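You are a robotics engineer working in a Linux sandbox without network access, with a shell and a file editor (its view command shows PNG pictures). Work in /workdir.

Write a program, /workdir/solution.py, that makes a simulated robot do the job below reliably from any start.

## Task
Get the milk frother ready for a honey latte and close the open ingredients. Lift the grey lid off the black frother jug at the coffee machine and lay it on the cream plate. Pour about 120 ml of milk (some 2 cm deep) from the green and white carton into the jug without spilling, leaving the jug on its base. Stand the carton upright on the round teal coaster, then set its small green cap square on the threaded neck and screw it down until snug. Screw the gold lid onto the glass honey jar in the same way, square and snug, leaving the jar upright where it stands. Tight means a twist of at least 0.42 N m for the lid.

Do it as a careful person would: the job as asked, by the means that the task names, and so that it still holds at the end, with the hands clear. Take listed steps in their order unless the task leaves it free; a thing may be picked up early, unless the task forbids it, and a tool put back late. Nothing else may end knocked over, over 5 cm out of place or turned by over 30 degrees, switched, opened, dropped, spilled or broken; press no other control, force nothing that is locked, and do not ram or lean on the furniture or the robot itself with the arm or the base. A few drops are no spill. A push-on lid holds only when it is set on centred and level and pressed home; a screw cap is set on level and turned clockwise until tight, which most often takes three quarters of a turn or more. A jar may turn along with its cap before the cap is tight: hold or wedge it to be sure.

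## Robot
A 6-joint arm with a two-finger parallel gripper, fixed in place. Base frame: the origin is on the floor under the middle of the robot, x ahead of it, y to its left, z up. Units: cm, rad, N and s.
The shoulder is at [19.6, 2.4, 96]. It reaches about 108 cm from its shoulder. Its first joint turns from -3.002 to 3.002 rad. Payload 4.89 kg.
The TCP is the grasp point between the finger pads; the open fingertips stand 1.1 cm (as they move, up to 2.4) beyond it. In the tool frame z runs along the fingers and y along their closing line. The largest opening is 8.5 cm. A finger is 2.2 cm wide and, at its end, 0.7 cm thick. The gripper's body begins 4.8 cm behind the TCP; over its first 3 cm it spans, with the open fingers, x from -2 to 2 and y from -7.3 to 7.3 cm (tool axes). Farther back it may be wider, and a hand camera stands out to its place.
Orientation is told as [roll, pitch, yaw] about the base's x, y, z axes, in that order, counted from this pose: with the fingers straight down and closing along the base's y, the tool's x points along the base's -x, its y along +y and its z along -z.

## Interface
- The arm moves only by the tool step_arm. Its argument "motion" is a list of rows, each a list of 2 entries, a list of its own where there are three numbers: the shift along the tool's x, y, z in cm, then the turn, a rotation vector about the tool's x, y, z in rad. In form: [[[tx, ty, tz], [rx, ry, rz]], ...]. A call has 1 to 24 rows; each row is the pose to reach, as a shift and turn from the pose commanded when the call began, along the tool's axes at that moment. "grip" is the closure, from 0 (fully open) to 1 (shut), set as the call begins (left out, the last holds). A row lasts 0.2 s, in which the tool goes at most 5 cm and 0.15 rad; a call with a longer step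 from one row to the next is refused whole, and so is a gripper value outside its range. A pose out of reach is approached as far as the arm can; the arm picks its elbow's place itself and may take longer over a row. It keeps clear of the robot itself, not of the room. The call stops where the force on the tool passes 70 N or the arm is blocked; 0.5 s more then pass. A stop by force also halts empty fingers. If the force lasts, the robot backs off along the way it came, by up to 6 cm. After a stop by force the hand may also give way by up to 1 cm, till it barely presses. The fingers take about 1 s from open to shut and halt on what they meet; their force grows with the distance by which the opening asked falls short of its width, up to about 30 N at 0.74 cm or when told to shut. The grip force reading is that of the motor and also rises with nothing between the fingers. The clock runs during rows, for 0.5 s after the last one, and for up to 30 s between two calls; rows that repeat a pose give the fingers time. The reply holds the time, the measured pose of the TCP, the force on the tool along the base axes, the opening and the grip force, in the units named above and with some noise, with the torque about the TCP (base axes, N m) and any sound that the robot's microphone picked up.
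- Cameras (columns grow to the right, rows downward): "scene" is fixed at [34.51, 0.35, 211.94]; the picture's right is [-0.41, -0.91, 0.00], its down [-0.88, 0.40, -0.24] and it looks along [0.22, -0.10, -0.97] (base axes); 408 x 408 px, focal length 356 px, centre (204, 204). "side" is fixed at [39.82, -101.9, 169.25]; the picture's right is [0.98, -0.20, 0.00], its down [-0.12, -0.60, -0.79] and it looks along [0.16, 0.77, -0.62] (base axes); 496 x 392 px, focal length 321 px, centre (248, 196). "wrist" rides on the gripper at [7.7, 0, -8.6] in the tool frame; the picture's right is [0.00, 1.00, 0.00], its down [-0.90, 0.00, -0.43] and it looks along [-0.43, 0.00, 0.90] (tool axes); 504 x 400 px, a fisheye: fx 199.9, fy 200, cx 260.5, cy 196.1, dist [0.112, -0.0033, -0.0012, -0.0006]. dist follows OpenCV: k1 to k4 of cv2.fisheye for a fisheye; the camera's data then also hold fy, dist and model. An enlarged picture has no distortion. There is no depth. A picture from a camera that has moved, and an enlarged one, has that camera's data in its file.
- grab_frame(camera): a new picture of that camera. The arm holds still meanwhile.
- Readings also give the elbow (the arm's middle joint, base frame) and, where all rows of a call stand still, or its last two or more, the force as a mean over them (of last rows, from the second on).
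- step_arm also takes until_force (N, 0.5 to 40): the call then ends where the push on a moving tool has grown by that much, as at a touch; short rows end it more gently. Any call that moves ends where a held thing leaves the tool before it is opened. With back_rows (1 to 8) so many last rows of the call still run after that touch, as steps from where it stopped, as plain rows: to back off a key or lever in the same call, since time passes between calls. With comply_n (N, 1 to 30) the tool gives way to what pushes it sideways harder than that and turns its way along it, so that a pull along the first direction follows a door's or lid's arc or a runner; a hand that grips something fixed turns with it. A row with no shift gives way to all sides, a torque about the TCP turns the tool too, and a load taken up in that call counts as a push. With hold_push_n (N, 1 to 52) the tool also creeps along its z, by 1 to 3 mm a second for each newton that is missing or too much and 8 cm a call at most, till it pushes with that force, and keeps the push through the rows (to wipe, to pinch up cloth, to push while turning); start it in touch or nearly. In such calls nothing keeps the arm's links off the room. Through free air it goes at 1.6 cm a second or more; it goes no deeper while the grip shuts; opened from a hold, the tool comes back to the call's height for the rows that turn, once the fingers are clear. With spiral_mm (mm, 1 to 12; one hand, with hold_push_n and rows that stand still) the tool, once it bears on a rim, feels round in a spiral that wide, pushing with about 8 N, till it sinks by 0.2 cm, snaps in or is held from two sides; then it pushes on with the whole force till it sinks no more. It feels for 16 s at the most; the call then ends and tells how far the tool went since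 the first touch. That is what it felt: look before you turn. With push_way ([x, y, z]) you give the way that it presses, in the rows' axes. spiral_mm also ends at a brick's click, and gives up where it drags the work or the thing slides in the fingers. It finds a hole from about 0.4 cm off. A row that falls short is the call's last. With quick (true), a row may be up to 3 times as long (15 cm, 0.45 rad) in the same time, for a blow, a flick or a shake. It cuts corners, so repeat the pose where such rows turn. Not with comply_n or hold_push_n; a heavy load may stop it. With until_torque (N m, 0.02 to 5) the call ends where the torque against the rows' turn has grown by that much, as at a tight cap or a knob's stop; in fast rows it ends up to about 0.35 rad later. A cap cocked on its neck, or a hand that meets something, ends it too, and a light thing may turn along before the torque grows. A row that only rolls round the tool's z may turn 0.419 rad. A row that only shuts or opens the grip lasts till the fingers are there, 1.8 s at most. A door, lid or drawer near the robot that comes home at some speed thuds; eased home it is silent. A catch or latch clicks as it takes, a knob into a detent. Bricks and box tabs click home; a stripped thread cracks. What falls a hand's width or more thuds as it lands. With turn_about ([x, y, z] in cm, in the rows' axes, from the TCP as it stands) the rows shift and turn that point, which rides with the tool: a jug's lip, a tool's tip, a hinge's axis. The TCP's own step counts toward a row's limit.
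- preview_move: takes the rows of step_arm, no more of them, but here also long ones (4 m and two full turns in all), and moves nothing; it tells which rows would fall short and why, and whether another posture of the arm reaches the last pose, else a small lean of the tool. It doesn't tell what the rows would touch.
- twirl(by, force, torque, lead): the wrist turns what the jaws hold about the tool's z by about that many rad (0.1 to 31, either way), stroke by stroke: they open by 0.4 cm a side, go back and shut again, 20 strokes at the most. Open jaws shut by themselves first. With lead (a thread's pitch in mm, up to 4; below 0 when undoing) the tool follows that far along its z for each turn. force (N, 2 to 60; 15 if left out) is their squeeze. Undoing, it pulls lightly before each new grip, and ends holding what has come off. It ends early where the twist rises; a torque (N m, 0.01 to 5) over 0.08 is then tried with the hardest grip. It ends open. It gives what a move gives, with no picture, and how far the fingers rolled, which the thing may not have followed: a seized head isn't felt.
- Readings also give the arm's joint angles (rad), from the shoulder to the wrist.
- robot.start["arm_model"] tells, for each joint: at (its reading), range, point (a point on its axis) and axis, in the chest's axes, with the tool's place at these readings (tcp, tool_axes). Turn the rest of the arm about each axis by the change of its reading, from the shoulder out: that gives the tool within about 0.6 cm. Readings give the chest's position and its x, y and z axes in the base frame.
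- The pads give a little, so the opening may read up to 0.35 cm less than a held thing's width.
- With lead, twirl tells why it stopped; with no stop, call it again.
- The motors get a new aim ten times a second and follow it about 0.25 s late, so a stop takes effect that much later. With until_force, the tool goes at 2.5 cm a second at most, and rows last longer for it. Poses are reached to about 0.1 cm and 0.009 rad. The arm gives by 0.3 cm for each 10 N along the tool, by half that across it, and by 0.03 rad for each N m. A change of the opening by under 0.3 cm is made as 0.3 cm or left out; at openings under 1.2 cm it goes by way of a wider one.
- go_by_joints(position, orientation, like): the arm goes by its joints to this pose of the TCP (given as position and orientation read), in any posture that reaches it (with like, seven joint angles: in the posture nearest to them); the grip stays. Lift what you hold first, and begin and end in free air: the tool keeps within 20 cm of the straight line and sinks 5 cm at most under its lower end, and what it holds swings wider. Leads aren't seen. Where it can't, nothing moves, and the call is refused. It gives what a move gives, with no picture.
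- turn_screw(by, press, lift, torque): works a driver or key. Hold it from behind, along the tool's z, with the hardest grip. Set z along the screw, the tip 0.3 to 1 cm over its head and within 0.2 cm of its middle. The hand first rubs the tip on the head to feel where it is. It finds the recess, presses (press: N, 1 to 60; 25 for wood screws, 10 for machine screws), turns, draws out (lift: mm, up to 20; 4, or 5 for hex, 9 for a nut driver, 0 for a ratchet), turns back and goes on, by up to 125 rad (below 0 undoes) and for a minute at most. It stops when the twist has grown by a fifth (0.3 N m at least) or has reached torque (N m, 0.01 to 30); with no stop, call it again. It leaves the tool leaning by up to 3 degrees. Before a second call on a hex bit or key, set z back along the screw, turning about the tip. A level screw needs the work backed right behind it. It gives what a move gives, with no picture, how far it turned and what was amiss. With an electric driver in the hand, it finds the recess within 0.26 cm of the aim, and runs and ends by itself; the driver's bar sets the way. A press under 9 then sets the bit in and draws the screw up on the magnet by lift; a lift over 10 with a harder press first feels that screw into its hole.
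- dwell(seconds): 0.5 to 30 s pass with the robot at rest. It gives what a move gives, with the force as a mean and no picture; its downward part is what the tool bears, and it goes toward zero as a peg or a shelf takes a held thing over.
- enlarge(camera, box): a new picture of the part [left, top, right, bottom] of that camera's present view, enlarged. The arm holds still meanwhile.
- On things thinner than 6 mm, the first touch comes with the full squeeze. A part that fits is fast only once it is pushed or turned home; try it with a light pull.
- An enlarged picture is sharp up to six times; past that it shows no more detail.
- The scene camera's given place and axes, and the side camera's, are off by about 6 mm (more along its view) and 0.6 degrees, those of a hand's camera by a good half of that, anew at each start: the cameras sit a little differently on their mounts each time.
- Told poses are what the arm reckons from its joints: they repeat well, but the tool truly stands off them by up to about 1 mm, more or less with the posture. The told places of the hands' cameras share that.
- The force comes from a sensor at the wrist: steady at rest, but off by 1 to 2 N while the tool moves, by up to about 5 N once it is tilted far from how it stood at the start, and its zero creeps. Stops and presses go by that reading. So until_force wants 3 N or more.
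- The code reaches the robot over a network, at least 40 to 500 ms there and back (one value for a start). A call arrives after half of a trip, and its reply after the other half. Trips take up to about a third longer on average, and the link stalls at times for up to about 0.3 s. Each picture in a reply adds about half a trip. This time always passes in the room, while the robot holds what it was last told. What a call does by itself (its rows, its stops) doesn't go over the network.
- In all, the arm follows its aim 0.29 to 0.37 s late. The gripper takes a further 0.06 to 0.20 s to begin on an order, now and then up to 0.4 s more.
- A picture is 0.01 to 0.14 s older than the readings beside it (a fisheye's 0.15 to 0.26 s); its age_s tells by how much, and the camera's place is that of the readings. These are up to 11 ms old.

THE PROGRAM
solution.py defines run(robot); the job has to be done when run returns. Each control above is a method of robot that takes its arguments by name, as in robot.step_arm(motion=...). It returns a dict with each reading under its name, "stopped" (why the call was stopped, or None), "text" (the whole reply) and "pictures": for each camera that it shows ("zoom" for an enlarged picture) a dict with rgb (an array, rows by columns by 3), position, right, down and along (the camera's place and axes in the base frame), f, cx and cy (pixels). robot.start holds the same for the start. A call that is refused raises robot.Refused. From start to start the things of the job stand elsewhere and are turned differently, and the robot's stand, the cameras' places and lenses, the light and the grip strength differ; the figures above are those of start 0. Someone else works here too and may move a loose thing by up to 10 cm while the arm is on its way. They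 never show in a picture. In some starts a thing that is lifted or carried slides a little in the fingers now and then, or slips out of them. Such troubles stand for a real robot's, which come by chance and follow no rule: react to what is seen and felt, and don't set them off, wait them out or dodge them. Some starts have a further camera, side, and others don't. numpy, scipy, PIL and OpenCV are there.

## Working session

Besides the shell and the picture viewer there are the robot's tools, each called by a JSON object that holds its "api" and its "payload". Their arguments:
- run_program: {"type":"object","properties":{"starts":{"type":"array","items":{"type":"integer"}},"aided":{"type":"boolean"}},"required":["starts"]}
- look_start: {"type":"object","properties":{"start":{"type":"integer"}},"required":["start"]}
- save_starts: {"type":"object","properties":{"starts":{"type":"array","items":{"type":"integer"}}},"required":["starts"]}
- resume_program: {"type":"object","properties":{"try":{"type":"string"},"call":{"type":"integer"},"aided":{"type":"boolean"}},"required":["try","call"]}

Start 0 reads:
clock: 0.0
position: [26.05, -36.98, 137.78]
orientation: [-0.001, 0.002, 0.0]
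wrist_force: [0.0, 0.0, 0.0]
torque: [0.0, 0.0, 0.0]
width: 8.52
grip_force: 0.0
joint angles: [-1.398, -0.035, 0.0, 0.963, 0.929, 1.573, -1.398]
elbow: [6.4, 1.6, 138.49]
chest position: [-0.0, -0.0, 95.99]
chest axes: [[1.0, 0.0, 0.0], [0.0, 1.0, 0.0], [0.0, 0.0, 1.0]]
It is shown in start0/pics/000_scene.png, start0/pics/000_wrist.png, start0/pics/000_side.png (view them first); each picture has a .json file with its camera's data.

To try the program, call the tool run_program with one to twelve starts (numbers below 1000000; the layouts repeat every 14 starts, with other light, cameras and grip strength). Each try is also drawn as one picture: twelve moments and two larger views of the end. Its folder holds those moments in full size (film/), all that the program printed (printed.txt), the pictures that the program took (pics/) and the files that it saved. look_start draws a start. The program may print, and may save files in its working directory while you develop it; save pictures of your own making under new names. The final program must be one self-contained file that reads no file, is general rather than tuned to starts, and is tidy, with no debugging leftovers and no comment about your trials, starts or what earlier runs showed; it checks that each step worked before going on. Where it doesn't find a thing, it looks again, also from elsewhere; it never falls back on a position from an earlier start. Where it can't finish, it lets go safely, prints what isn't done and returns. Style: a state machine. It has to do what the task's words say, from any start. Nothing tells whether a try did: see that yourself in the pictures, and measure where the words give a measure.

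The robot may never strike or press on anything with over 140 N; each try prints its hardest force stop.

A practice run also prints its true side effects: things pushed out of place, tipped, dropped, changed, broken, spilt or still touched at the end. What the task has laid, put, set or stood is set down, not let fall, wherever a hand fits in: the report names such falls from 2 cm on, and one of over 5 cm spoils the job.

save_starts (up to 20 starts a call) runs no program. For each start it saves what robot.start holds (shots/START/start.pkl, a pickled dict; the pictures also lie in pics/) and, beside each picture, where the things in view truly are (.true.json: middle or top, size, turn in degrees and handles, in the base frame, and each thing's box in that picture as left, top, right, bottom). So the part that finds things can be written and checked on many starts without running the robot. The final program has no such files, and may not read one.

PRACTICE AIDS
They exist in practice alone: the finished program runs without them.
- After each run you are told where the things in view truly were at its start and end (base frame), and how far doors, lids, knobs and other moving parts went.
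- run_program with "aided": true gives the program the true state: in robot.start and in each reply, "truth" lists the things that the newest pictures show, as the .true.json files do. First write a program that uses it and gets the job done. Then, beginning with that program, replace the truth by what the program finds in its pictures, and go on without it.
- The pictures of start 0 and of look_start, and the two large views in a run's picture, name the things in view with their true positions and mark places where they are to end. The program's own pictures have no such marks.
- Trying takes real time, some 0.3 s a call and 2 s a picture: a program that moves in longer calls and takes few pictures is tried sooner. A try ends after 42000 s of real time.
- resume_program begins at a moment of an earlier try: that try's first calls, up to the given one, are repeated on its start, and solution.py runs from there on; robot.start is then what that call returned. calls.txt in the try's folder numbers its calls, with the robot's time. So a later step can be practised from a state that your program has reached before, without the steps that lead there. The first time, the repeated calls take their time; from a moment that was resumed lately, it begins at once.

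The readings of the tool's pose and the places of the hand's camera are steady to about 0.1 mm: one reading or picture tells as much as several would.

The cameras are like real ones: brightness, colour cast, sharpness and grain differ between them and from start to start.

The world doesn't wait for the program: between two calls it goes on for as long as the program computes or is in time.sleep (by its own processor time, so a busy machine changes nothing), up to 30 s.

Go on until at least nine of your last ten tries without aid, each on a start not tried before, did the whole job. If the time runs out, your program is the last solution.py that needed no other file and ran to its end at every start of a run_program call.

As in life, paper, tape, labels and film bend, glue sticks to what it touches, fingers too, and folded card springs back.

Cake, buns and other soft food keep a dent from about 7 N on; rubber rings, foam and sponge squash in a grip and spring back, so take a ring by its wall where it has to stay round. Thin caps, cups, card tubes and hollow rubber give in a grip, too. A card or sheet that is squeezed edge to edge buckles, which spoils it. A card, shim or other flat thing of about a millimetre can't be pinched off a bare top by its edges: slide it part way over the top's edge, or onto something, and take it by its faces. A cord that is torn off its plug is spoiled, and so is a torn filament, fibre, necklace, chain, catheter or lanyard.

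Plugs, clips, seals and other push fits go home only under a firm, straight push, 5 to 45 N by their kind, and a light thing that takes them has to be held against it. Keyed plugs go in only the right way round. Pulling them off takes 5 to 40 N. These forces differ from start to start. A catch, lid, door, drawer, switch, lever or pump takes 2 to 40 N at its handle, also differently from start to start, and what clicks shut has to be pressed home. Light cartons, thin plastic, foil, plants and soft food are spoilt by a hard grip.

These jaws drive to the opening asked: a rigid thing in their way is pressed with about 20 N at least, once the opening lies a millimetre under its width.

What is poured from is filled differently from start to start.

```bash
cd /workdir; ls -laR . | head -50; cat start0/pics/*.json; nproc; free -g; python3 -c "import cv2, numpy, scipy; print(cv2.__version__, numpy.__version__, scipy.__version__)"; pip list 2>/dev/null
```

```text
.:
total 16
drwxr-xr-x  4 agent agent 4096 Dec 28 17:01 .
drwxr-xr-x 22 root  root  4096 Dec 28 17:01 ..
drwxr-xr-x  2 agent agent 4096 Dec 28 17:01 pics
drwxr-xr-x  3 agent agent 4096 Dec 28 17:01 start0

./pics:
total 8
drwxr-xr-x 2 agent agent 4096 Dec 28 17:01 .
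drwxr-xr-x 4 agent agent 4096 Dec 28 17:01 ..

./start0:
total 12
drwxr-xr-x 3 agent agent 4096 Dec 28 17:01 .
drwxr-xr-x 4 agent agent 4096 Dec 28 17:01 ..
drwxr-xr-x 2 agent agent 4096 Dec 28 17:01 pics

./start0/pics:
total 964
drwxr-xr-x 2 agent agent   4096 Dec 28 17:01 .
drwxr-xr-x 3 agent agent   4096 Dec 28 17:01 ..
-rw-r--r-- 1 agent agent    194 Jan  1  1970 000_scene.json
-rw-r--r-- 1 agent agent 292874 Jan  1  1970 000_scene.png
-rw-r--r-- 1 agent agent    195 Jan  1  1970 000_side.json
-rw-r--r-- 1 agent agent 340769 Jan  1  1970 000_side.png
-rw-r--r-- 1 agent agent    271 Jan  1  1970 000_wrist.json
-rw-r--r-- 1 agent agent 327561 Jan  1  1970 000_wrist.png
{"position": [34.51, 0.35, 211.94], "right": [-0.4109, -0.9117, 0.0], "down": [-0.884, 0.3984, -0.2446], "along": [0.223, -0.1005, -0.9696], "f": 356.5, "cx": 204.0, "cy": 204.0, "age_s": 0.017}{"position": [39.82, -101.9, 169.25], "right": [0.98, -0.1988, 0.0], "down": [-0.1224, -0.6035, -0.7879], "along": [0.1566, 0.7722, -0.6158], "f": 320.6, "cx": 248.0, "cy": 196.0, "age_s": 0.026}{"position": [18.33, -37.03, 146.31], "right": [0.0009, 1.0, 0.0001], "down": [0.9039, -0.001, 0.4278], "along": [0.4278, -0.0003, -0.9039], "f": 199.9, "cx": 260.5, "cy": 196.1, "fy": 200.0, "dist": [0.112, -0.0033, -0.0012, -0.0006], "model": "fisheye", "age_s": 0.229}2
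               total        used        free      shared  buff/cache   available
Mem:               3           0           3           0           0           3
Swap:              0           0           0
4.12.0 2.3.5 1.16.1
```

View /workdir/start0/pics/000_scene.png

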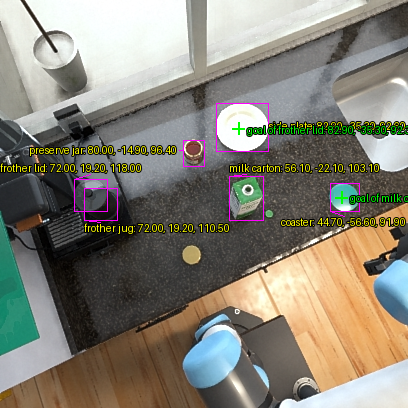

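View /workdir/start0/pics/000_wrist.png

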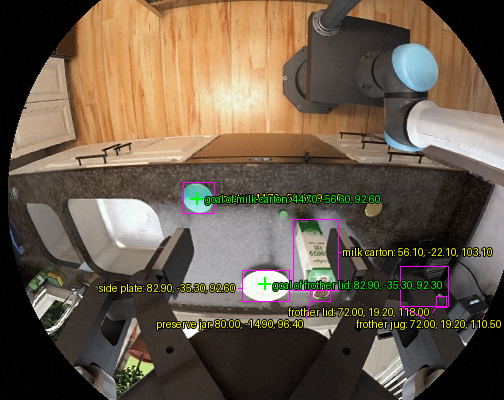

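View /workdir/start0/pics/000_side.png

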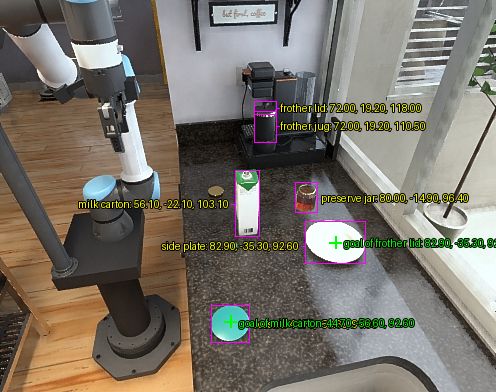

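{"api": "save_starts", "payload": {"starts": [0,1,2,3,4,5,6,7,8,9,10,11,12,13,14,15,16,17,18,19]}}

```text
shots/0: start.pkl, pics/000_scene.true.json, pics/000_wrist.true.json, pics/000_side.true.json
shots/1: start.pkl, pics/000_scene.true.json, pics/000_wrist.true.json, pics/000_side.true.json
shots/2: start.pkl, pics/000_scene.true.json, pics/000_wrist.true.json, pics/000_side.true.json
shots/3: start.pkl, pics/000_scene.true.json, pics/000_wrist.true.json, pics/000_side.true.json
shots/4: start.pkl, pics/000_scene.true.json, pics/000_wrist.true.json, pics/000_side.true.json
shots/5: start.pkl, pics/000_scene.true.json, pics/000_wrist.true.json, pics/000_side.true.json
shots/6: start.pkl, pics/000_scene.true.json, pics/000_wrist.true.json, pics/000_side.true.json
shots/7: start.pkl, pics/000_scene.true.json, pics/000_wrist.true.json, pics/000_side.true.json
shots/8: start.pkl, pics/000_scene.true.json, pics/000_wrist.true.json, pics/000_side.true.json
shots/9: start.pkl, pics/000_scene.true.json, pics/000_wrist.true.json, pics/000_side.true.json
shots/10: start.pkl, pics/000_scene.true.json, pics/000_wrist.true.json, pics/000_side.true.json
shots/11: start.pkl, pics/000_scene.true.json, pics/000_wrist.true.json, pics/000_side.true.json
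shots/12: start.pkl, pics/000_scene.true.json, pics/000_wrist.true.json, pics/000_side.true.json
shots/13: start.pkl, pics/000_scene.true.json, pics/000_wrist.true.json, pics/000_side.true.json
shots/14: start.pkl, pics/000_scene.true.json, pics/000_wrist.true.json, pics/000_side.true.json
shots/15: start.pkl, pics/000_scene.true.json, pics/000_wrist.true.json, pics/000_side.true.json
shots/16: start.pkl, pics/000_scene.true.json, pics/000_wrist.true.json, pics/000_side.true.json
shots/17: start.pkl, pics/000_scene.true.json, pics/000_wrist.true.json, pics/000_side.true.json
shots/18: start.pkl, pics/000_scene.true.json, pics/000_wrist.true.json, pics/000_side.true.json
shots/19: start.pkl, pics/000_scene.true.json, pics/000_wrist.true.json, pics/000_side.true.json
```

```bash
cd /workdir; ls shots/0/pics shots/1/pics; cat shots/0/pics/000_scene.true.json; echo; python3 -c "
import pickle
d=pickle.load(open('shots/0/start.pkl','rb'))
for k,v in d.items():
    if k=='pictures':
        for c,p in v.items(): print(c,{a:(b if a!='rgb' else b.shape) for a,b in p.items()})
    else: print(k,':',v)
"
```

```text
shots/0/pics:
000_scene.json
000_scene.png
000_scene.true.json
000_side.json
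000_side.png
000_side.true.json
000_wrist.json
000_wrist.png
000_wrist.true.json

shots/1/pics:
000_scene.json
000_scene.png
000_scene.true.json
000_side.json
000_side.png
000_side.true.json
000_wrist.json
000_wrist.png
000_wrist.true.json
{"time_s": 0.0, "things": [{"name": "frother lid", "centre": [72.0, 19.2, 118.0], "size": [9.2, 9.2, 3.7], "yaw": 0.0, "tilt": 0, "foot_top_z": [116.2, 119.9], "box": [74, 179, 107, 211]}, {"name": "side plate", "centre": [82.9, -35.3, 92.6], "size": [19.0, 19.0, 2.3], "yaw": 76.0, "tilt": 0, "foot_top_z": [91.5, 93.8], "box": [216, 103, 268, 151]}, {"name": "milk carton", "centre": [56.1, -22.1, 103.1], "size": [6.9, 6.9, 23.3], "yaw": 87.0, "tilt": 0, "foot_top_z": [91.5, 114.8], "box": [229, 176, 263, 220]}, {"name": "frother jug", "centre": [72.0, 19.2, 110.5], "size": [9.0, 9.0, 12.5], "yaw": 0.0, "tilt": 0, "foot_top_z": [104.3, 116.8], "box": [84, 188, 117, 220]}, {"name": "coaster", "centre": [44.7, -56.6, 91.9], "size": [10.0, 10.0, 0.8], "yaw": 118.0, "tilt": 0, "foot_top_z": [91.5, 92.3], "box": [330, 183, 359, 211]}, {"name": "preserve jar", "centre": [80.0, -14.9, 96.4], "size": [7.2, 7.2, 9.8], "yaw": -137.0, "tilt": 0, "foot_top_z": [91.5, 101.3], "box": [183, 140, 204, 166]}]}
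stopped : None
text : clock: 0.0
position: [26.05, -36.98, 137.78]
orientation: [-0.001, 0.002, 0.0]
wrist_force: [0.0, 0.0, 0.0]
torque: [0.0, 0.0, 0.0]
width: 8.52
grip_force: 0.0
joint angles: [-1.398, -0.035, 0.0, 0.963, 0.929, 1.573, -1.398]
elbow: [6.4, 1.6, 138.49]
chest position: [-0.0, -0.0, 95.99]
chest axes: [[1.0, 0.0, 0.0], [0.0, 1.0, 0.0], [0.0, 0.0, 1.0]]
clock : 0.0
position : [26.05, -36.98, 137.78]
orientation : [-0.001, 0.002, 0.0]
wrist_force : [0.0, 0.0, 0.0]
torque : [0.0, 0.0, 0.0]
width : 8.52
grip_force : 0.0
joint angles : [-1.398, -0.035, 0.0, 0.963, 0.929, 1.573, -1.398]
elbow : [6.4, 1.6, 138.49]
chest position : [-0.0, -0.0, 95.99]
chest axes : [[1.0, 0.0, 0.0], [0.0, 1.0, 0.0], [0.0, 0.0, 1.0]]
scene {'position': array([ 34.51,   0.35, 211.94]), 'right': array([-0.4109, -0.9117,  0.    ]), 'down': array([-0.884 ,  0.3984, -0.2446]), 'along': array([ 0.223 , -0.1005, -0.9696]), 'f': 356.5, 'cx': 204.0, 'cy': 204.0, 'age_s': 0.017, 'rgb': (408, 408, 3)}
wrist {'position': array([ 18.33, -37.03, 146.31]), 'right': array([9.e-04, 1.e+00, 1.e-04]), 'down': array([ 0.9039, -0.001 ,  0.4278]), 'along': array([ 4.278e-01, -3.000e-04, -9.039e-01]), 'f': 199.9, 'cx': 260.5, 'cy': 196.1, 'fy': 200.0, 'dist': array([ 0.112 , -0.0033, -0.0012, -0.0006]), 'model': 'fisheye', 'age_s': 0.229, 'rgb': (400, 504, 3)}
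side {'position': array([  39.82, -101.9 ,  169.25]), 'right': array([ 0.98  , -0.1988,  0.    ]), 'down': array([-0.1224, -0.6035, -0.7879]), 'along': array([ 0.1566,  0.7722, -0.6158]), 'f': 320.6, 'cx': 248.0, 'cy': 196.0, 'age_s': 0.026, 'rgb': (392, 496, 3)}
arm_model : {'at': [-1.39783, -0.0356, 0.0, 0.96342, 0.92834, 1.57184, -1.39801], 'range': [[-2.96706, 2.96706], [-1.65806, 1.95477], [0.0, 0.0], [0.03491, 2.86234], [-1.15192, 4.76475], [-2.96706, 2.96706], [-3.05433, 3.05433]], 'point': [[6.0, 0.0, 0.0], [19.59, 2.38, 0.0], [19.59, 2.38, 0.0], [6.43, 1.61, 42.47], [11.83, -29.29, 65.98], [24.34, -27.1, 65.98], [26.05, -36.96, 55.98]], 'axis': [[0.0, 0.0, 1.0], [0.9851, 0.1722, 0.0], [0.0, 0.0, 0.0], [0.9851, 0.1722, 0.0], [-0.9851, -0.1722, 0.0], [-0.1722, 0.9851, -0.0005], [-0.0009, -0.0007, -1.0]], 'slides': [False, False, False, False, False, False, False], 'tcp': [26.04, -36.97, 41.78], 'tool_axes': [[-1.0, -0.0003, 0.0009], [-0.0003, 1.0, -0.0007], [-0.0009, -0.0007, -1.0]]}
```

```bash
cd /workdir; python3 -c "
import pickle,json,glob
for s in range(20):
    d=pickle.load(open(f'shots/{s}/start.pkl','rb'))
    print('==',s,d['position'],d['orientation'],d['joint angles'],d['chest position'],list(d['pictures']), d['arm_model']['point'][1])
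    for c in ('scene','side'):
        if c in d['pictures']:
            p=d['pictures'][c]; print('   ',c,p['position'],p['along'],p['f'],p['rgb'].shape)
    T={}
    for f in glob.glob(f'shots/{s}/pics/*.true.json'):
        for t in json.load(open(f))['things']: T[t['name']]=t
    for n in sorted(T): t=T[n]; print('     ',n,t['centre'],t['size'],t['yaw'],t['foot_top_z'], {k:v for k,v in t.items() if k not in ('name','centre','size','yaw','tilt','foot_top_z','box')})
"
```

```text
== 0 [26.05, -36.98, 137.78] [-0.001, 0.002, 0.0] [-1.398, -0.035, 0.0, 0.963, 0.929, 1.573, -1.398] [-0.0, -0.0, 95.99] ['scene', 'wrist', 'side'] [19.59, 2.38, 0.0]
    scene [ 34.51   0.35 211.94] [ 0.223  -0.1005 -0.9696] 356.5 (408, 408, 3)
    side [  39.82 -101.9   169.25] [ 0.1566  0.7722 -0.6158] 320.6 (392, 496, 3)
      coaster [44.7, -56.6, 91.9] [10.0, 10.0, 0.8] 118.0 [91.5, 92.3] {}
      frother jug [72.0, 19.2, 110.5] [9.0, 9.0, 12.5] 0.0 [104.3, 116.8] {}
      frother lid [72.0, 19.2, 118.0] [9.2, 9.2, 3.7] 0.0 [116.2, 119.9] {}
      milk carton [56.1, -22.1, 103.1] [6.9, 6.9, 23.3] 87.0 [91.5, 114.8] {}
      preserve jar [80.0, -14.9, 96.4] [7.2, 7.2, 9.8] -137.0 [91.5, 101.3] {}
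      side plate [82.9, -35.3, 92.6] [19.0, 19.0, 2.3] 76.0 [91.5, 93.8] {}
== 1 [26.6, -28.24, 141.8] [0.0, 0.0, -0.001] [-1.335, -0.126, 0.0, 0.906, 0.78, 1.571, -1.333] [0.01, 0.03, 96.01] ['scene', 'wrist', 'side'] [19.42, 3.23, 0.0]
    scene [ 38.73 -39.11 206.82] [ 0.1748  0.3043 -0.9364] 337.7 (408, 408, 3)
    side [ 85.66 -86.25 174.69] [-0.2922  0.7022 -0.6492] 365.4 (392, 496, 3)
      coaster [43.3, -44.0, 91.9] [10.0, 10.0, 0.8] 111.0 [91.5, 92.3] {}
      frother jug [72.0, 19.2, 110.5] [9.0, 9.0, 12.5] 0.0 [104.3, 116.8] {}
      frother lid [72.0, 19.2, 118.0] [9.2, 9.2, 3.7] 0.0 [116.2, 119.9] {}
      milk carton [51.4, -15.5, 103.1] [6.9, 6.9, 23.3] 113.0 [91.5, 114.8] {}
      preserve jar [70.2, -13.4, 96.4] [7.2, 7.2, 9.8] -123.0 [91.5, 101.3] {}
      side plate [88.0, -35.2, 92.6] [19.0, 19.0, 2.3] 109.0 [91.5, 93.8] {}
== 2 [37.12, -11.26, 140.98] [0.0, 0.0, 0.0] [-0.764, -0.183, 0.0, 0.981, 0.798, 1.571, -0.764] [0.01, 0.01, 96.02] ['scene', 'wrist', 'side'] [15.55, 9.96, 0.0]
    scene [ 40.07 -64.67 152.17] [ 0.1283  0.5683 -0.8127] 136.7 (408, 408, 3)
    side [ 64.48 -75.98 194.26] [-0.1237  0.5758 -0.8082] 331.4 (392, 496, 3)
      coaster [40.9, -55.6, 91.9] [10.0, 10.0, 0.8] 88.0 [91.5, 92.3] {}
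      frother jug [67.0, 19.2, 110.5] [9.0, 9.0, 12.5] 0.0 [104.3, 116.8] {}
      frother lid [67.0, 19.2, 118.0] [9.2, 9.2, 3.7] 0.0 [116.2, 119.9] {}
      milk carton [57.6, -25.4, 103.1] [6.9, 6.9, 23.3] -173.0 [91.5, 114.8] {}
      preserve jar [81.8, -3.4, 96.4] [7.2, 7.2, 9.8] -148.0 [91.5, 101.3] {}
      side plate [71.5, -45.6, 92.6] [19.0, 19.0, 2.3] 20.0 [91.5, 93.8] {}
== 3 [36.05, -14.3, 142.32] [0.0, 0.0, 0.0] [-0.859, -0.152, 0.0, 0.909, 0.756, 1.571, -0.859] [-0.01, 0.0, 96.0] ['scene', 'wrist', 'side'] [16.45, 9.01, 0.0]
    scene [ 37.65  -5.68 206.57] [ 0.2283  0.0814 -0.9702] 422.6 (408, 408, 3)
    side [  0.21  61.49 135.98] [ 0.6913 -0.6978 -0.1875] 501.6 (392, 496, 3)
      coaster [49.1, -39.4, 91.9] [10.0, 10.0, 0.8] 168.0 [91.5, 92.3] {}
      frother jug [72.0, 24.2, 110.5] [9.0, 9.0, 12.5] 0.0 [104.3, 116.8] {}
      frother lid [72.0, 24.2, 118.0] [9.2, 9.2, 3.7] 0.0 [116.2, 119.9] {}
      milk carton [43.2, -9.0, 103.1] [6.9, 6.9, 23.3] -120.0 [91.5, 114.8] {}
      preserve jar [65.2, -8.7, 96.4] [7.2, 7.2, 9.8] 15.0 [91.5, 101.3] {}
      side plate [80.3, -29.2, 92.6] [19.0, 19.0, 2.3] -160.0 [91.5, 93.8] {}
== 4 [27.13, -27.81, 142.68] [0.002, 0.0, 0.002] [-1.316, -0.106, 0.0, 0.857, 0.749, 1.569, -1.318] [-0.02, 0.0, 96.01] ['scene', 'wrist', 'side'] [19.36, 3.48, 0.0]
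    scene [ 36.28 -22.94 209.84] [ 0.2167  0.1329 -0.9671] 399.2 (408, 408, 3)
    side [ 58.43 -84.78 188.  ] [-0.0221  0.6463 -0.7628] 335.6 (392, 496, 3)
      coaster [46.3, -53.3, 91.9] [10.0, 10.0, 0.8] 105.0 [91.5, 92.3] {}
      frother jug [72.0, 14.2, 110.5] [9.0, 9.0, 12.5] 0.0 [104.3, 116.8] {}
      frother lid [72.0, 14.2, 118.0] [9.2, 9.2, 3.7] 0.0 [116.2, 119.9] {}
      milk carton [73.5, -9.4, 103.1] [6.9, 6.9, 23.3] -4.0 [91.5, 114.8] {}
      preserve jar [84.7, -15.1, 96.4] [7.2, 7.2, 9.8] -86.0 [91.5, 101.3] {}
      side plate [89.5, -40.9, 92.6] [19.0, 19.0, 2.3] -176.0 [91.5, 93.8] {}
== 5 [35.9, -14.62, 137.85] [-0.002, 0.0, 0.0] [-0.867, -0.237, 0.0, 1.126, 0.892, 1.571, -0.867] [0.01, 0.0, 96.0] ['scene', 'wrist', 'side'] [16.53, 8.92, 0.0]
    scene [ 33.13 -23.33 216.83] [ 0.227  0.145 -0.963] 358.1 (408, 408, 3)
    side [ 96.84 -74.95 197.66] [-0.3661  0.5181 -0.773 ] 385.2 (392, 496, 3)
      coaster [43.3, -61.4, 91.9] [10.0, 10.0, 0.8] -6.0 [91.5, 92.3] {}
      frother jug [77.0, 24.2, 110.5] [9.0, 9.0, 12.5] 0.0 [104.3, 116.8] {}
      frother lid [77.0, 24.2, 118.0] [9.2, 9.2, 3.7] 0.0 [116.2, 119.9] {}
      milk carton [65.5, -21.8, 103.1] [6.9, 6.9, 23.3] -19.0 [91.5, 114.8] {}
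      preserve jar [65.6, 1.9, 96.4] [7.2, 7.2, 9.8] 131.0 [91.5, 101.3] {}
      side plate [82.7, -41.9, 92.6] [19.0, 19.0, 2.3] -126.0 [91.5, 93.8] {}
== 6 [37.61, 9.34, 140.72] [0.0, 0.0, 0.0] [-0.131, -0.192, 0.0, 0.997, 0.803, 1.571, -0.133] [0.01, -0.02, 96.01] ['scene', 'wrist', 'side'] [7.81, 13.68, 0.0]
    scene [ 34.41 -17.28 212.02] [ 0.186   0.1215 -0.975 ] 371.5 (408, 408, 3)
    side [ -1.72 -58.05 183.36] [ 0.5055  0.4552 -0.733 ] 317.7 (392, 496, 3)
      coaster [37.9, -50.7, 91.9] [10.0, 10.0, 0.8] 177.0 [91.5, 92.3] {}Traceback (most recent call last):
  File "<string>", line 12, in <module>
    for n in sorted(T): t=T[n]; print('     ',n,t['centre'],t['size'],t['yaw'],t['foot_top_z'], {k:v for k,v in t.items() if k not in ('name','centre','size','yaw','tilt','foot_top_z','box')})
                                                            ~^^^^^^^^
KeyError: 'size'
```

```bash
cd /workdir; mkdir -p dev; cat > dev/mont.py <<'E'
import pickle,cv2,numpy as np,sys
cam=sys.argv[1]; ss=[int(a) for a in sys.argv[2:]]
ims=[]
for s in ss:
    d=pickle.load(open(f'shots/{s}/start.pkl','rb'))
    if cam not in d['pictures']: continue
    im=d['pictures'][cam]['rgb'][:,:,::-1].copy()
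    c=np.zeros((480,520,3),np.uint8); h,w=im.shape[:2]; c[:min(h,480),:min(w,520)]=im[:480,:520]
    cv2.putText(c,str(s),(5,20),0,0.7,(0,0,255),2); ims.append(c)
while len(ims)%3: ims.append(np.zeros_like(ims[0]))
cv2.imwrite('dev/m.png',np.vstack([np.hstack(ims[i:i+3]) for i in range(0,len(ims),3)]))
E
python3 dev/mont.py scene 0 1 2 3 4 5 6 7 8
```

```text
(no output)
```

View /workdir/dev/m.png

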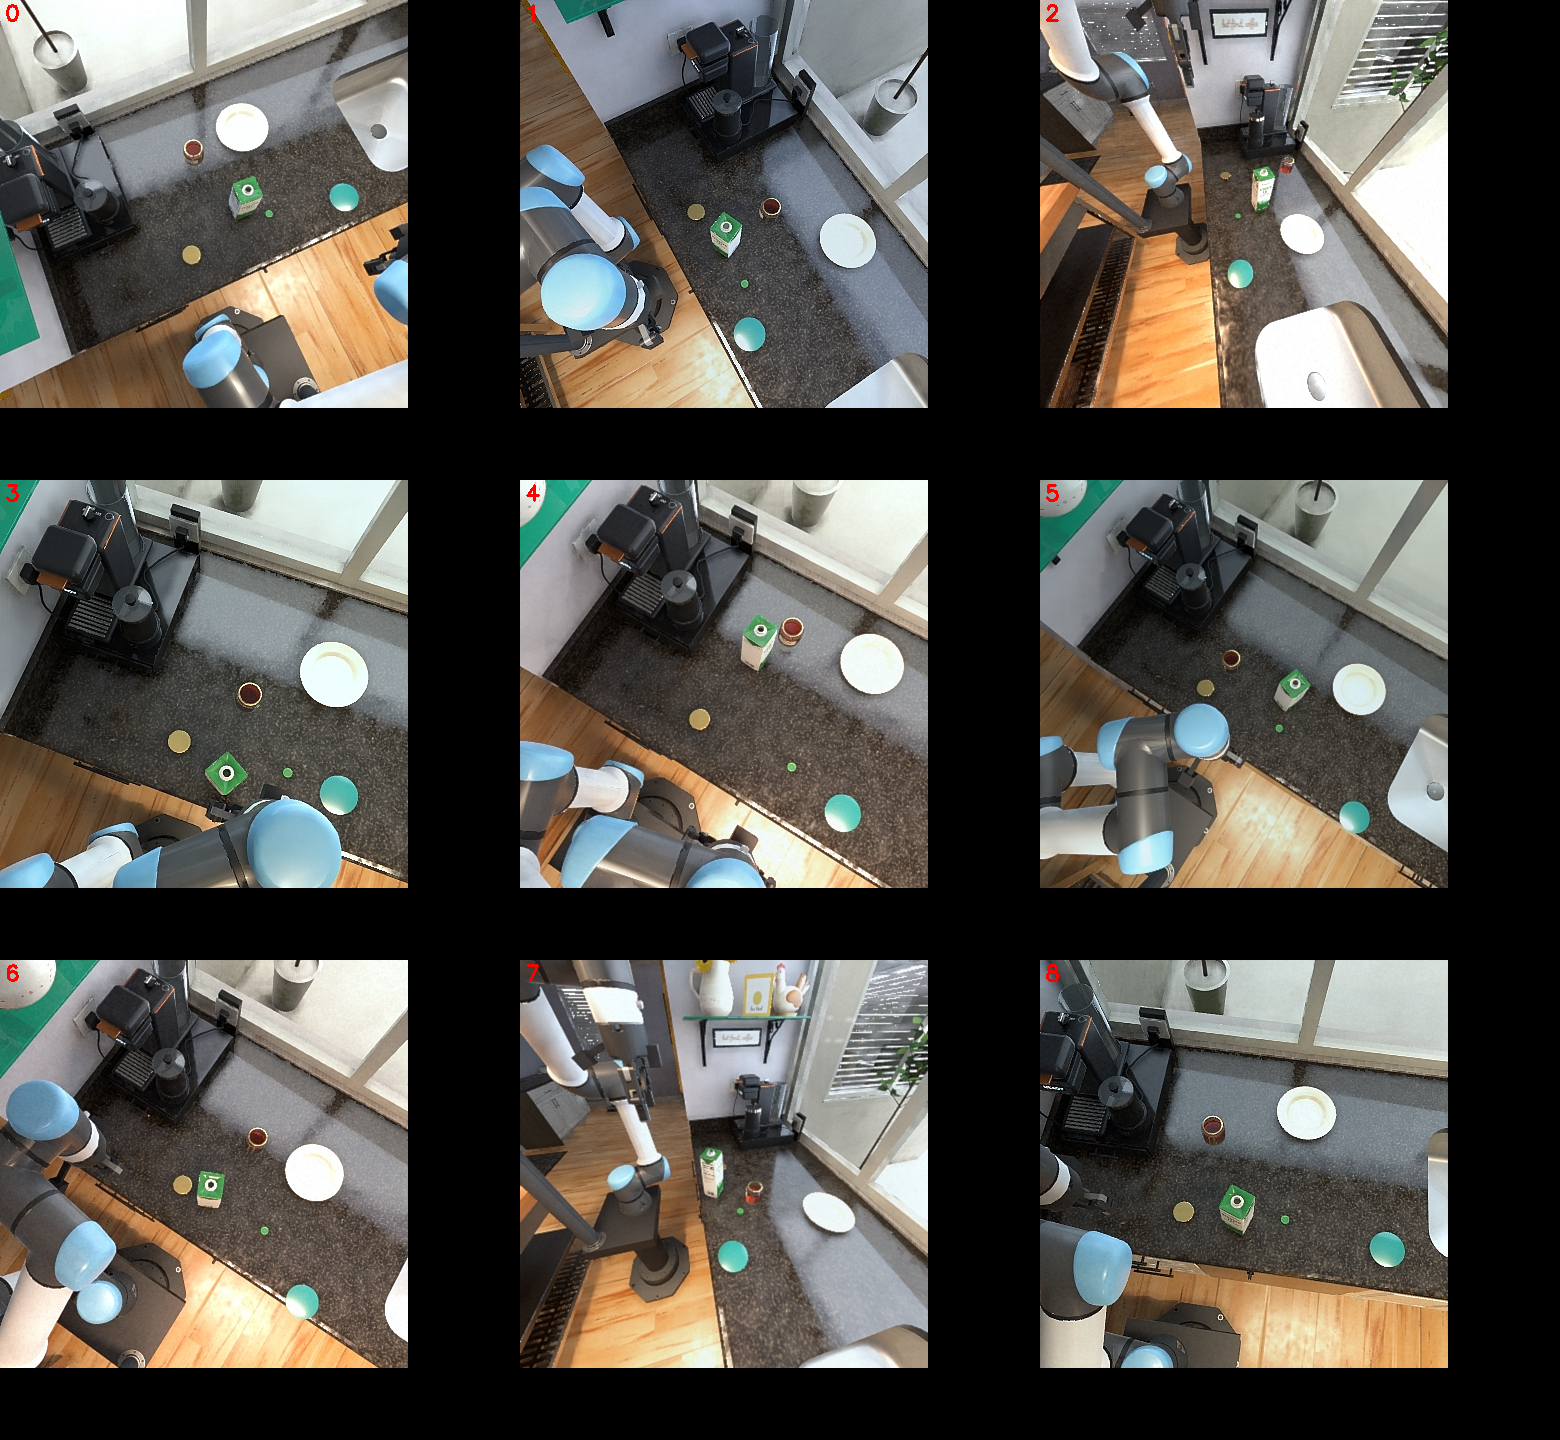

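```bash
cd /workdir; python3 -c "
import pickle,json,glob
for s in range(6,20):
    d=pickle.load(open(f'shots/{s}/start.pkl','rb'))
    print('==',s,d['position'],d['joint angles'],list(d['pictures']))
    for c in ('scene','side','wrist'):
        if c in d['pictures']:
            p=d['pictures'][c]; print('   ',c,p['position'],p['along'],p['f'],p['rgb'].shape, p.get('dist'),p['cx'],p['cy'])
    T={}
    for f in glob.glob(f'shots/{s}/pics/*.true.json'):
        for t in json.load(open(f))['things']: T[t['name']]=t
    for n in sorted(T): t=T[n]; print('     ',n,t.get('centre'),t.get('yaw'), {k:v for k,v in t.items() if k not in ('name','centre','size','yaw','tilt','foot_top_z','box')})
"; python3 dev/mont.py scene 9 10 11 12 13 14 15 16 17
```

```text
== 6 [37.61, 9.34, 140.72] [-0.131, -0.192, 0.0, 0.997, 0.803, 1.571, -0.133] ['scene', 'wrist', 'side']
    scene [ 34.41 -17.28 212.02] [ 0.186   0.1215 -0.975 ] 371.5 (408, 408, 3) None 204.0 204.0
    side [ -1.72 -58.05 183.36] [ 0.5055  0.4552 -0.733 ] 317.7 (392, 496, 3) None 248.0 196.0
    wrist [ 29.98   9.28 149.24] [ 0.4285  0.     -0.9036] 199.9 (400, 504, 3) [ 0.112  -0.0033 -0.0012 -0.0006] 260.5 196.1
      coaster [37.9, -50.7, 91.9] 177.0 {}
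      coffee machine lid [73.1, 32.8, 128.4] None {'handles': [[66.5, 32.8, 128.3]], 'moves': 'turns', 'axis': [0.0, 1.0, 0.0], 'pivot': [78.5, 32.9, 127.8], 'now': -0.0, 'shut_open': [0.0, 80.0]}
      flower pitcher [52.9, 35.2, 164.8] -25.0 {}
      frother jug [72.0, 19.2, 110.5] 0.0 {}
      frother lid [72.0, 19.2, 118.0] 0.0 {}
      milk carton [49.7, -9.4, 103.1] 24.0 {}
      preserve jar [73.0, -12.4, 96.4] 67.0 {}
      side plate [75.0, -33.9, 92.6] 64.0 {}
== 7 [30.63, -23.78, 137.8] [-1.169, -0.216, 0.0, 1.114, 0.897, 1.571, -1.169] ['scene', 'wrist', 'side']
    scene [ 40.11 -64.55 152.28] [ 0.1754  0.761  -0.6245] 166.5 (408, 408, 3) None 204.0 204.0
    side [ 32.85 -67.67 185.76] [ 0.2437  0.5983 -0.7633] 309.8 (392, 496, 3) None 248.0 196.0
    wrist [ 23.01 -23.77 146.31] [ 4.318e-01 -7.000e-04 -9.020e-01] 199.9 (400, 504, 3) [ 0.112  -0.0033 -0.0012 -0.0006] 260.5 196.1
      coaster [47.4, -41.3, 91.9] 168.0 {}
      frother jug [77.0, 24.2, 110.5] 0.0 {}
      frother lid [77.0, 24.2, 118.0] 0.0 {}
      milk carton [46.3, -10.9, 103.1] -126.0 {}
      preserve jar [62.9, -19.6, 96.4] -128.0 {}
      side plate [89.9, -33.6, 92.6] 52.0 {}
== 8 [37.39, 10.33, 137.75] [-0.099, -0.243, 0.0, 1.131, 0.888, 1.571, -0.098] ['scene', 'wrist', 'side']
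    scene [ 23.89 -21.66 210.46] [ 0.3316  0.0505 -0.9421] 404.2 (408, 408, 3) None 204.0 204.0
    side [ -71.86 -122.04  170.1 ] [ 0.7137  0.61   -0.3442] 538.5 (392, 496, 3) None 248.0 196.0
    wrist [ 29.76  10.36 146.3 ] [ 4.297e-01  1.000e-04 -9.029e-01] 199.9 (400, 504, 3) [ 0.112  -0.0033 -0.0012 -0.0006] 260.5 196.1
      coaster [45.6, -60.1, 91.9] 172.0 {}
      coffee machine lid [73.1, 32.8, 128.4] None {'handles': [[66.5, 32.8, 128.3]], 'moves': 'turns', 'axis': [0.0, 1.0, 0.0], 'pivot': [78.5, 32.9, 127.8], 'now': -0.0, 'shut_open': [0.0, 80.0]}
      flower pitcher [52.9, 35.2, 164.8] -25.0 {}
      frother jug [72.0, 19.2, 110.5] 0.0 {}
      frother lid [72.0, 19.2, 118.0] 0.0 {}
      milk carton [48.0, -16.3, 103.1] -110.0 {}
      preserve jar [73.9, -4.8, 96.4] 107.0 {}
      side plate [85.5, -33.0, 92.6] 153.0 {}
== 9 [38.73, -2.67, 137.74] [-0.503, -0.248, 0.0, 1.136, 0.887, 1.571, -0.503] ['scene', 'wrist', 'side']
    scene [ 34.09 -26.03 205.19] [ 0.2536  0.2011 -0.9462] 367.6 (408, 408, 3) None 204.0 204.0
    side [ -60.82 -116.04  170.51] [ 0.7077  0.6115 -0.3538] 538.5 (392, 496, 3) None 248.0 196.0
    wrist [ 31.02  -2.71 146.29] [ 0.4319  0.0012 -0.9019] 199.9 (400, 504, 3) [ 0.112  -0.0033 -0.0012 -0.0006] 260.5 196.1
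      coaster [45.3, -41.8, 91.9] -23.0 {}
      frother jug [72.0, 19.2, 110.5] 0.0 {}
      frother lid [72.0, 19.2, 118.0] 0.0 {}
      milk carton [58.3, -15.9, 103.1] -106.0 {}
      preserve jar [61.9, 3.4, 96.4] 85.0 {}
      side plate [85.0, -38.1, 92.6] 43.0 {}
== 10 [19.71, -33.42, 144.73] [-1.562, -0.026, 0.0, 0.709, 0.682, 1.571, -1.56] ['scene', 'wrist', 'side']
    scene [ 16.52 -76.4  192.45] [ 0.2315  0.564  -0.7927] 311.2 (408, 408, 3) None 204.0 204.0
    side [  71.65 -100.52  169.81] [-0.2498  0.7697 -0.5875] 373.0 (392, 496, 3) None 248.0 196.0
    wrist [ 12.01 -33.46 153.27] [ 4.299e-01  5.000e-04 -9.029e-01] 199.9 (400, 504, 3) [ 0.112  -0.0033 -0.0012 -0.0006] 260.5 196.1
      coaster [37.5, -58.7, 91.9] -6.0 {}
      frother jug [67.0, 19.2, 110.5] 0.0 {}
      frother lid [67.0, 19.2, 118.0] 0.0 {}
      milk carton [38.5, -21.4, 103.1] 18.0 {}
      preserve jar [79.0, -16.4, 96.4] 94.0 {}
      side plate [69.3, -34.2, 92.6] 16.0 {}
== 11 [39.48, -17.82, 137.76] [-0.85, -0.133, 0.0, 1.051, 0.918, 1.571, -0.85] ['scene', 'wrist', 'side']
    scene [ 35.57   4.67 206.52] [ 0.2413 -0.0178 -0.9703] 386.7 (408, 408, 3) None 204.0 204.0
    side [ 27.87 -84.05 166.4 ] [ 0.2892  0.7412 -0.6057] 323.5 (392, 496, 3) None 248.0 196.0
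    wrist [ 31.77 -17.79 146.3 ] [ 4.288e-01 -4.000e-04 -9.034e-01] 199.9 (400, 504, 3) [ 0.112  -0.0033 -0.0012 -0.0006] 260.5 196.1
      coaster [52.4, -44.1, 91.9] 154.0 {}
      frother jug [72.0, 24.2, 110.5] 0.0 {}
      frother lid [72.0, 24.2, 118.0] 0.0 {}
      milk carton [77.6, -16.6, 103.1] -127.0 {}
      preserve jar [61.7, 1.9, 96.4] 35.0 {}
      side plate [84.9, -35.7, 92.6] -30.0 {}
== 12 [38.69, -2.57, 141.83] [-0.497, -0.173, 0.0, 0.941, 0.768, 1.573, -0.501] ['scene', 'wrist', 'side']
    scene [ 72.89 -88.25 174.78] [-0.241   0.6969 -0.6755] 345.1 (408, 408, 3) None 204.0 204.0
    side [-11.32 -69.73 166.01] [ 0.6057  0.5343 -0.5897] 336.8 (392, 496, 3) None 248.0 196.0
    wrist [ 31.04  -2.61 150.27] [ 0.4272  0.0011 -0.9042] 199.9 (400, 504, 3) [ 0.112  -0.0033 -0.0012 -0.0006] 260.5 196.1
      coaster [37.0, -48.4, 91.9] -122.0 {}
      frother jug [67.0, 19.2, 110.5] 0.0 {}
      frother lid [67.0, 19.2, 118.0] 0.0 {}
      milk carton [56.2, 3.9, 103.1] -34.0 {}
      preserve jar [76.6, -9.7, 96.4] -156.0 {}
      side plate [69.1, -47.2, 92.6] 14.0 {}
== 13 [25.27, -29.42, 137.79] [-1.382, -0.195, 0.0, 1.098, 0.902, 1.569, -1.382] ['scene', 'wrist', 'side']
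    scene [ 39.17 -48.58 211.99] [ 0.1283  0.3115 -0.9416] 310.4 (408, 408, 3) None 204.0 204.0
    side [ 93.61 -71.1  193.06] [-0.3844  0.4995 -0.7764] 365.1 (392, 496, 3) None 248.0 196.0
    wrist [ 17.66 -29.42 146.31] [ 4.315e-01 -6.000e-04 -9.022e-01] 199.9 (400, 504, 3) [ 0.112  -0.0033 -0.0012 -0.0006] 260.5 196.1
      coaster [43.8, -59.2, 91.9] -53.0 {}
      frother jug [72.0, 19.2, 110.5] 0.0 {}
      frother lid [72.0, 19.2, 118.0] 0.0 {}
      milk carton [39.3, -31.3, 103.1] 3.0 {}
      preserve jar [59.6, -7.8, 96.4] -144.0 {}
      side plate [77.9, -44.8, 92.6] 44.0 {}
== 14 [37.5, 9.94, 137.79] [-0.112, -0.243, 0.0, 1.133, 0.888, 1.571, -0.112] ['scene', 'wrist', 'side']
    scene [  56.15 -100.    175.38] [ 0.0124  0.7569 -0.6534] 341.7 (408, 408, 3) None 204.0 204.0
    side [ -5.26 -78.9  164.3 ] [ 0.5379  0.6145 -0.5771] 329.3 (392, 496, 3) None 248.0 196.0
    wrist [ 29.85   9.96 146.3 ] [ 4.307e-01  1.000e-04 -9.025e-01] 199.9 (400, 504, 3) [ 0.112  -0.0033 -0.0012 -0.0006] 260.5 196.1
      coaster [44.7, -56.6, 91.9] 118.0 {}
      coffee machine lid [73.1, 32.8, 128.4] None {'handles': [[66.5, 32.8, 128.3]], 'moves': 'turns', 'axis': [0.0, 1.0, 0.0], 'pivot': [78.5, 32.9, 127.8], 'now': -0.0, 'shut_open': [0.0, 80.0]}
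      frother jug [72.0, 19.2, 110.5] 0.0 {}
      frother lid [72.0, 19.2, 118.0] 0.0 {}
      milk carton [56.1, -22.1, 103.1] 87.0 {}
      preserve jar [80.0, -14.9, 96.4] -137.0 {}
      side plate [82.9, -35.3, 92.6] 76.0 {}
== 15 [35.45, 15.79, 137.78] [0.079, -0.234, 0.0, 1.124, 0.89, 1.571, 0.079] ['scene', 'wrist', 'side']
    scene [ 39.73   1.5  209.59] [ 0.1944 -0.0813 -0.9775] 395.7 (408, 408, 3) None 204.0 204.0
    side [ 89.14 -65.26 193.12] [-0.3182  0.5046 -0.8025] 354.3 (392, 496, 3) None 248.0 196.0
    wrist [ 27.76  15.82 146.31] [ 4.291e-01  2.000e-04 -9.033e-01] 199.9 (400, 504, 3) [ 0.112  -0.0033 -0.0012 -0.0006] 260.5 196.1
      coaster [43.3, -44.0, 91.9] 111.0 {}
      coffee machine lid [73.1, 32.8, 128.4] None {'handles': [[66.5, 32.8, 128.3]], 'moves': 'turns', 'axis': [0.0, 1.0, 0.0], 'pivot': [78.5, 32.9, 127.8], 'now': -0.0, 'shut_open': [0.0, 80.0]}
      frother jug [72.0, 19.2, 110.5] 0.0 {}
      frother lid [72.0, 19.2, 118.0] 0.0 {}
      milk carton [51.4, -15.5, 103.1] 113.0 {}
      preserve jar [70.2, -13.4, 96.4] -123.0 {}
      side plate [88.0, -35.2, 92.6] 109.0 {}
== 16 [31.65, -22.48, 137.75] [-1.124, -0.22, 0.0, 1.115, 0.895, 1.571, -1.124] ['scene', 'wrist', 'side']
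    scene [ 40.02 -49.74 168.12] [ 0.0341  0.4402 -0.8973] 172.5 (408, 408, 3) None 204.0 204.0
    side [ 17.24 -84.27 178.61] [ 0.2956  0.651  -0.6991] 307.6 (392, 496, 3) None 248.0 196.0
    wrist [ 24.   -22.44 146.29] [ 0.4312  0.0019 -0.9022] 199.9 (400, 504, 3) [ 0.112  -0.0033 -0.0012 -0.0006] 260.5 196.1
      coaster [40.9, -55.6, 91.9] 88.0 {}
      frother jug [67.0, 19.2, 110.5] 0.0 {}
      frother lid [67.0, 19.2, 118.0] 0.0 {}
      milk carton [57.6, -25.4, 103.1] -173.0 {}
      preserve jar [81.8, -3.4, 96.4] -148.0 {}
      side plate [71.5, -45.6, 92.6] 20.0 {}
== 17 [36.33, -13.58, 137.77] [-0.836, -0.239, 0.0, 1.129, 0.89, 1.571, -0.836] ['scene', 'wrist', 'side']
    scene [ 22.33 -64.77 168.22] [ 0.5678  0.3823 -0.729 ] 166.4 (408, 408, 3) None 204.0 204.0
    side [ 89.16 -61.81 182.74] [-0.3471  0.5655 -0.7482] 356.4 (392, 496, 3) None 248.0 196.0
    wrist [ 28.7  -13.62 146.28] [ 0.4293  0.0019 -0.9032] 199.9 (400, 504, 3) [ 0.112  -0.0033 -0.0012 -0.0006] 260.5 196.1
      coaster [49.1, -39.4, 91.9] 167.0 {}
      frother jug [72.0, 24.2, 110.5] 0.0 {}
      frother lid [72.0, 24.2, 118.0] 0.0 {}
      milk carton [43.2, -9.0, 103.1] -120.0 {}
      preserve jar [65.2, -8.7, 96.4] 15.0 {}
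      side plate [80.3, -29.2, 92.6] -160.0 {}
== 18 [36.66, 12.72, 137.84] [-0.021, -0.239, 0.0, 1.127, 0.89, 1.571, -0.021] ['scene', 'wrist', 'side']
    scene [ 32.87 -11.96 208.52] [ 0.2281  0.0138 -0.9735] 391.9 (408, 408, 3) None 204.0 204.0
    side [ 75.73 -90.02 181.31] [-0.1629  0.7039 -0.6914] 367.1 (392, 496, 3) None 248.0 196.0
    wrist [ 28.94  12.7  146.35] [ 0.4327 -0.0035 -0.9015] 199.9 (400, 504, 3) [ 0.112  -0.0033 -0.0012 -0.0006] 260.5 196.1
      coaster [46.3, -53.3, 91.9] 105.0 {}
      coffee machine lid [73.1, 27.8, 128.4] None {'handles': [[66.5, 27.8, 128.3]], 'moves': 'turns', 'axis': [0.0, 1.0, 0.0], 'pivot': [78.5, 27.9, 127.8], 'now': -0.0, 'shut_open': [0.0, 80.0]}
      coffee machine plug [68.5, 36.7, 123.5] 0.0 {}
      frother jug [72.0, 14.2, 110.5] 0.0 {}
      frother lid [72.0, 14.2, 118.0] 0.0 {}
      milk carton [73.5, -9.4, 103.1] -4.0 {}
      preserve jar [84.7, -15.1, 96.4] -86.0 {}
      side plate [89.5, -40.9, 92.6] -177.0 {}
== 19 [28.4, -26.48, 137.73] [-1.267, -0.206, 0.0, 1.107, 0.899, 1.569, -1.265] ['scene', 'wrist', 'side']
    scene [ 32.31 -25.7  216.57] [ 0.2325  0.1628 -0.9589] 348.1 (408, 408, 3) None 204.0 204.0
    side [ 42.53 -87.79 192.59] [ 0.1472  0.6097 -0.7788] 294.1 (392, 496, 3) None 248.0 196.0
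    wrist [ 20.73 -26.56 146.28] [ 0.4309  0.0029 -0.9024] 199.9 (400, 504, 3) [ 0.112  -0.0033 -0.0012 -0.0006] 260.5 196.1
      coaster [43.3, -61.4, 91.9] -6.0 {}
      frother jug [77.0, 24.2, 110.5] 0.0 {}
      frother lid [77.0, 24.2, 118.0] 0.0 {}
      milk carton [65.5, -21.8, 103.1] -19.0 {}
      preserve jar [65.6, 1.9, 96.4] 131.0 {}
      side plate [82.7, -41.9, 92.6] -126.0 {}
```

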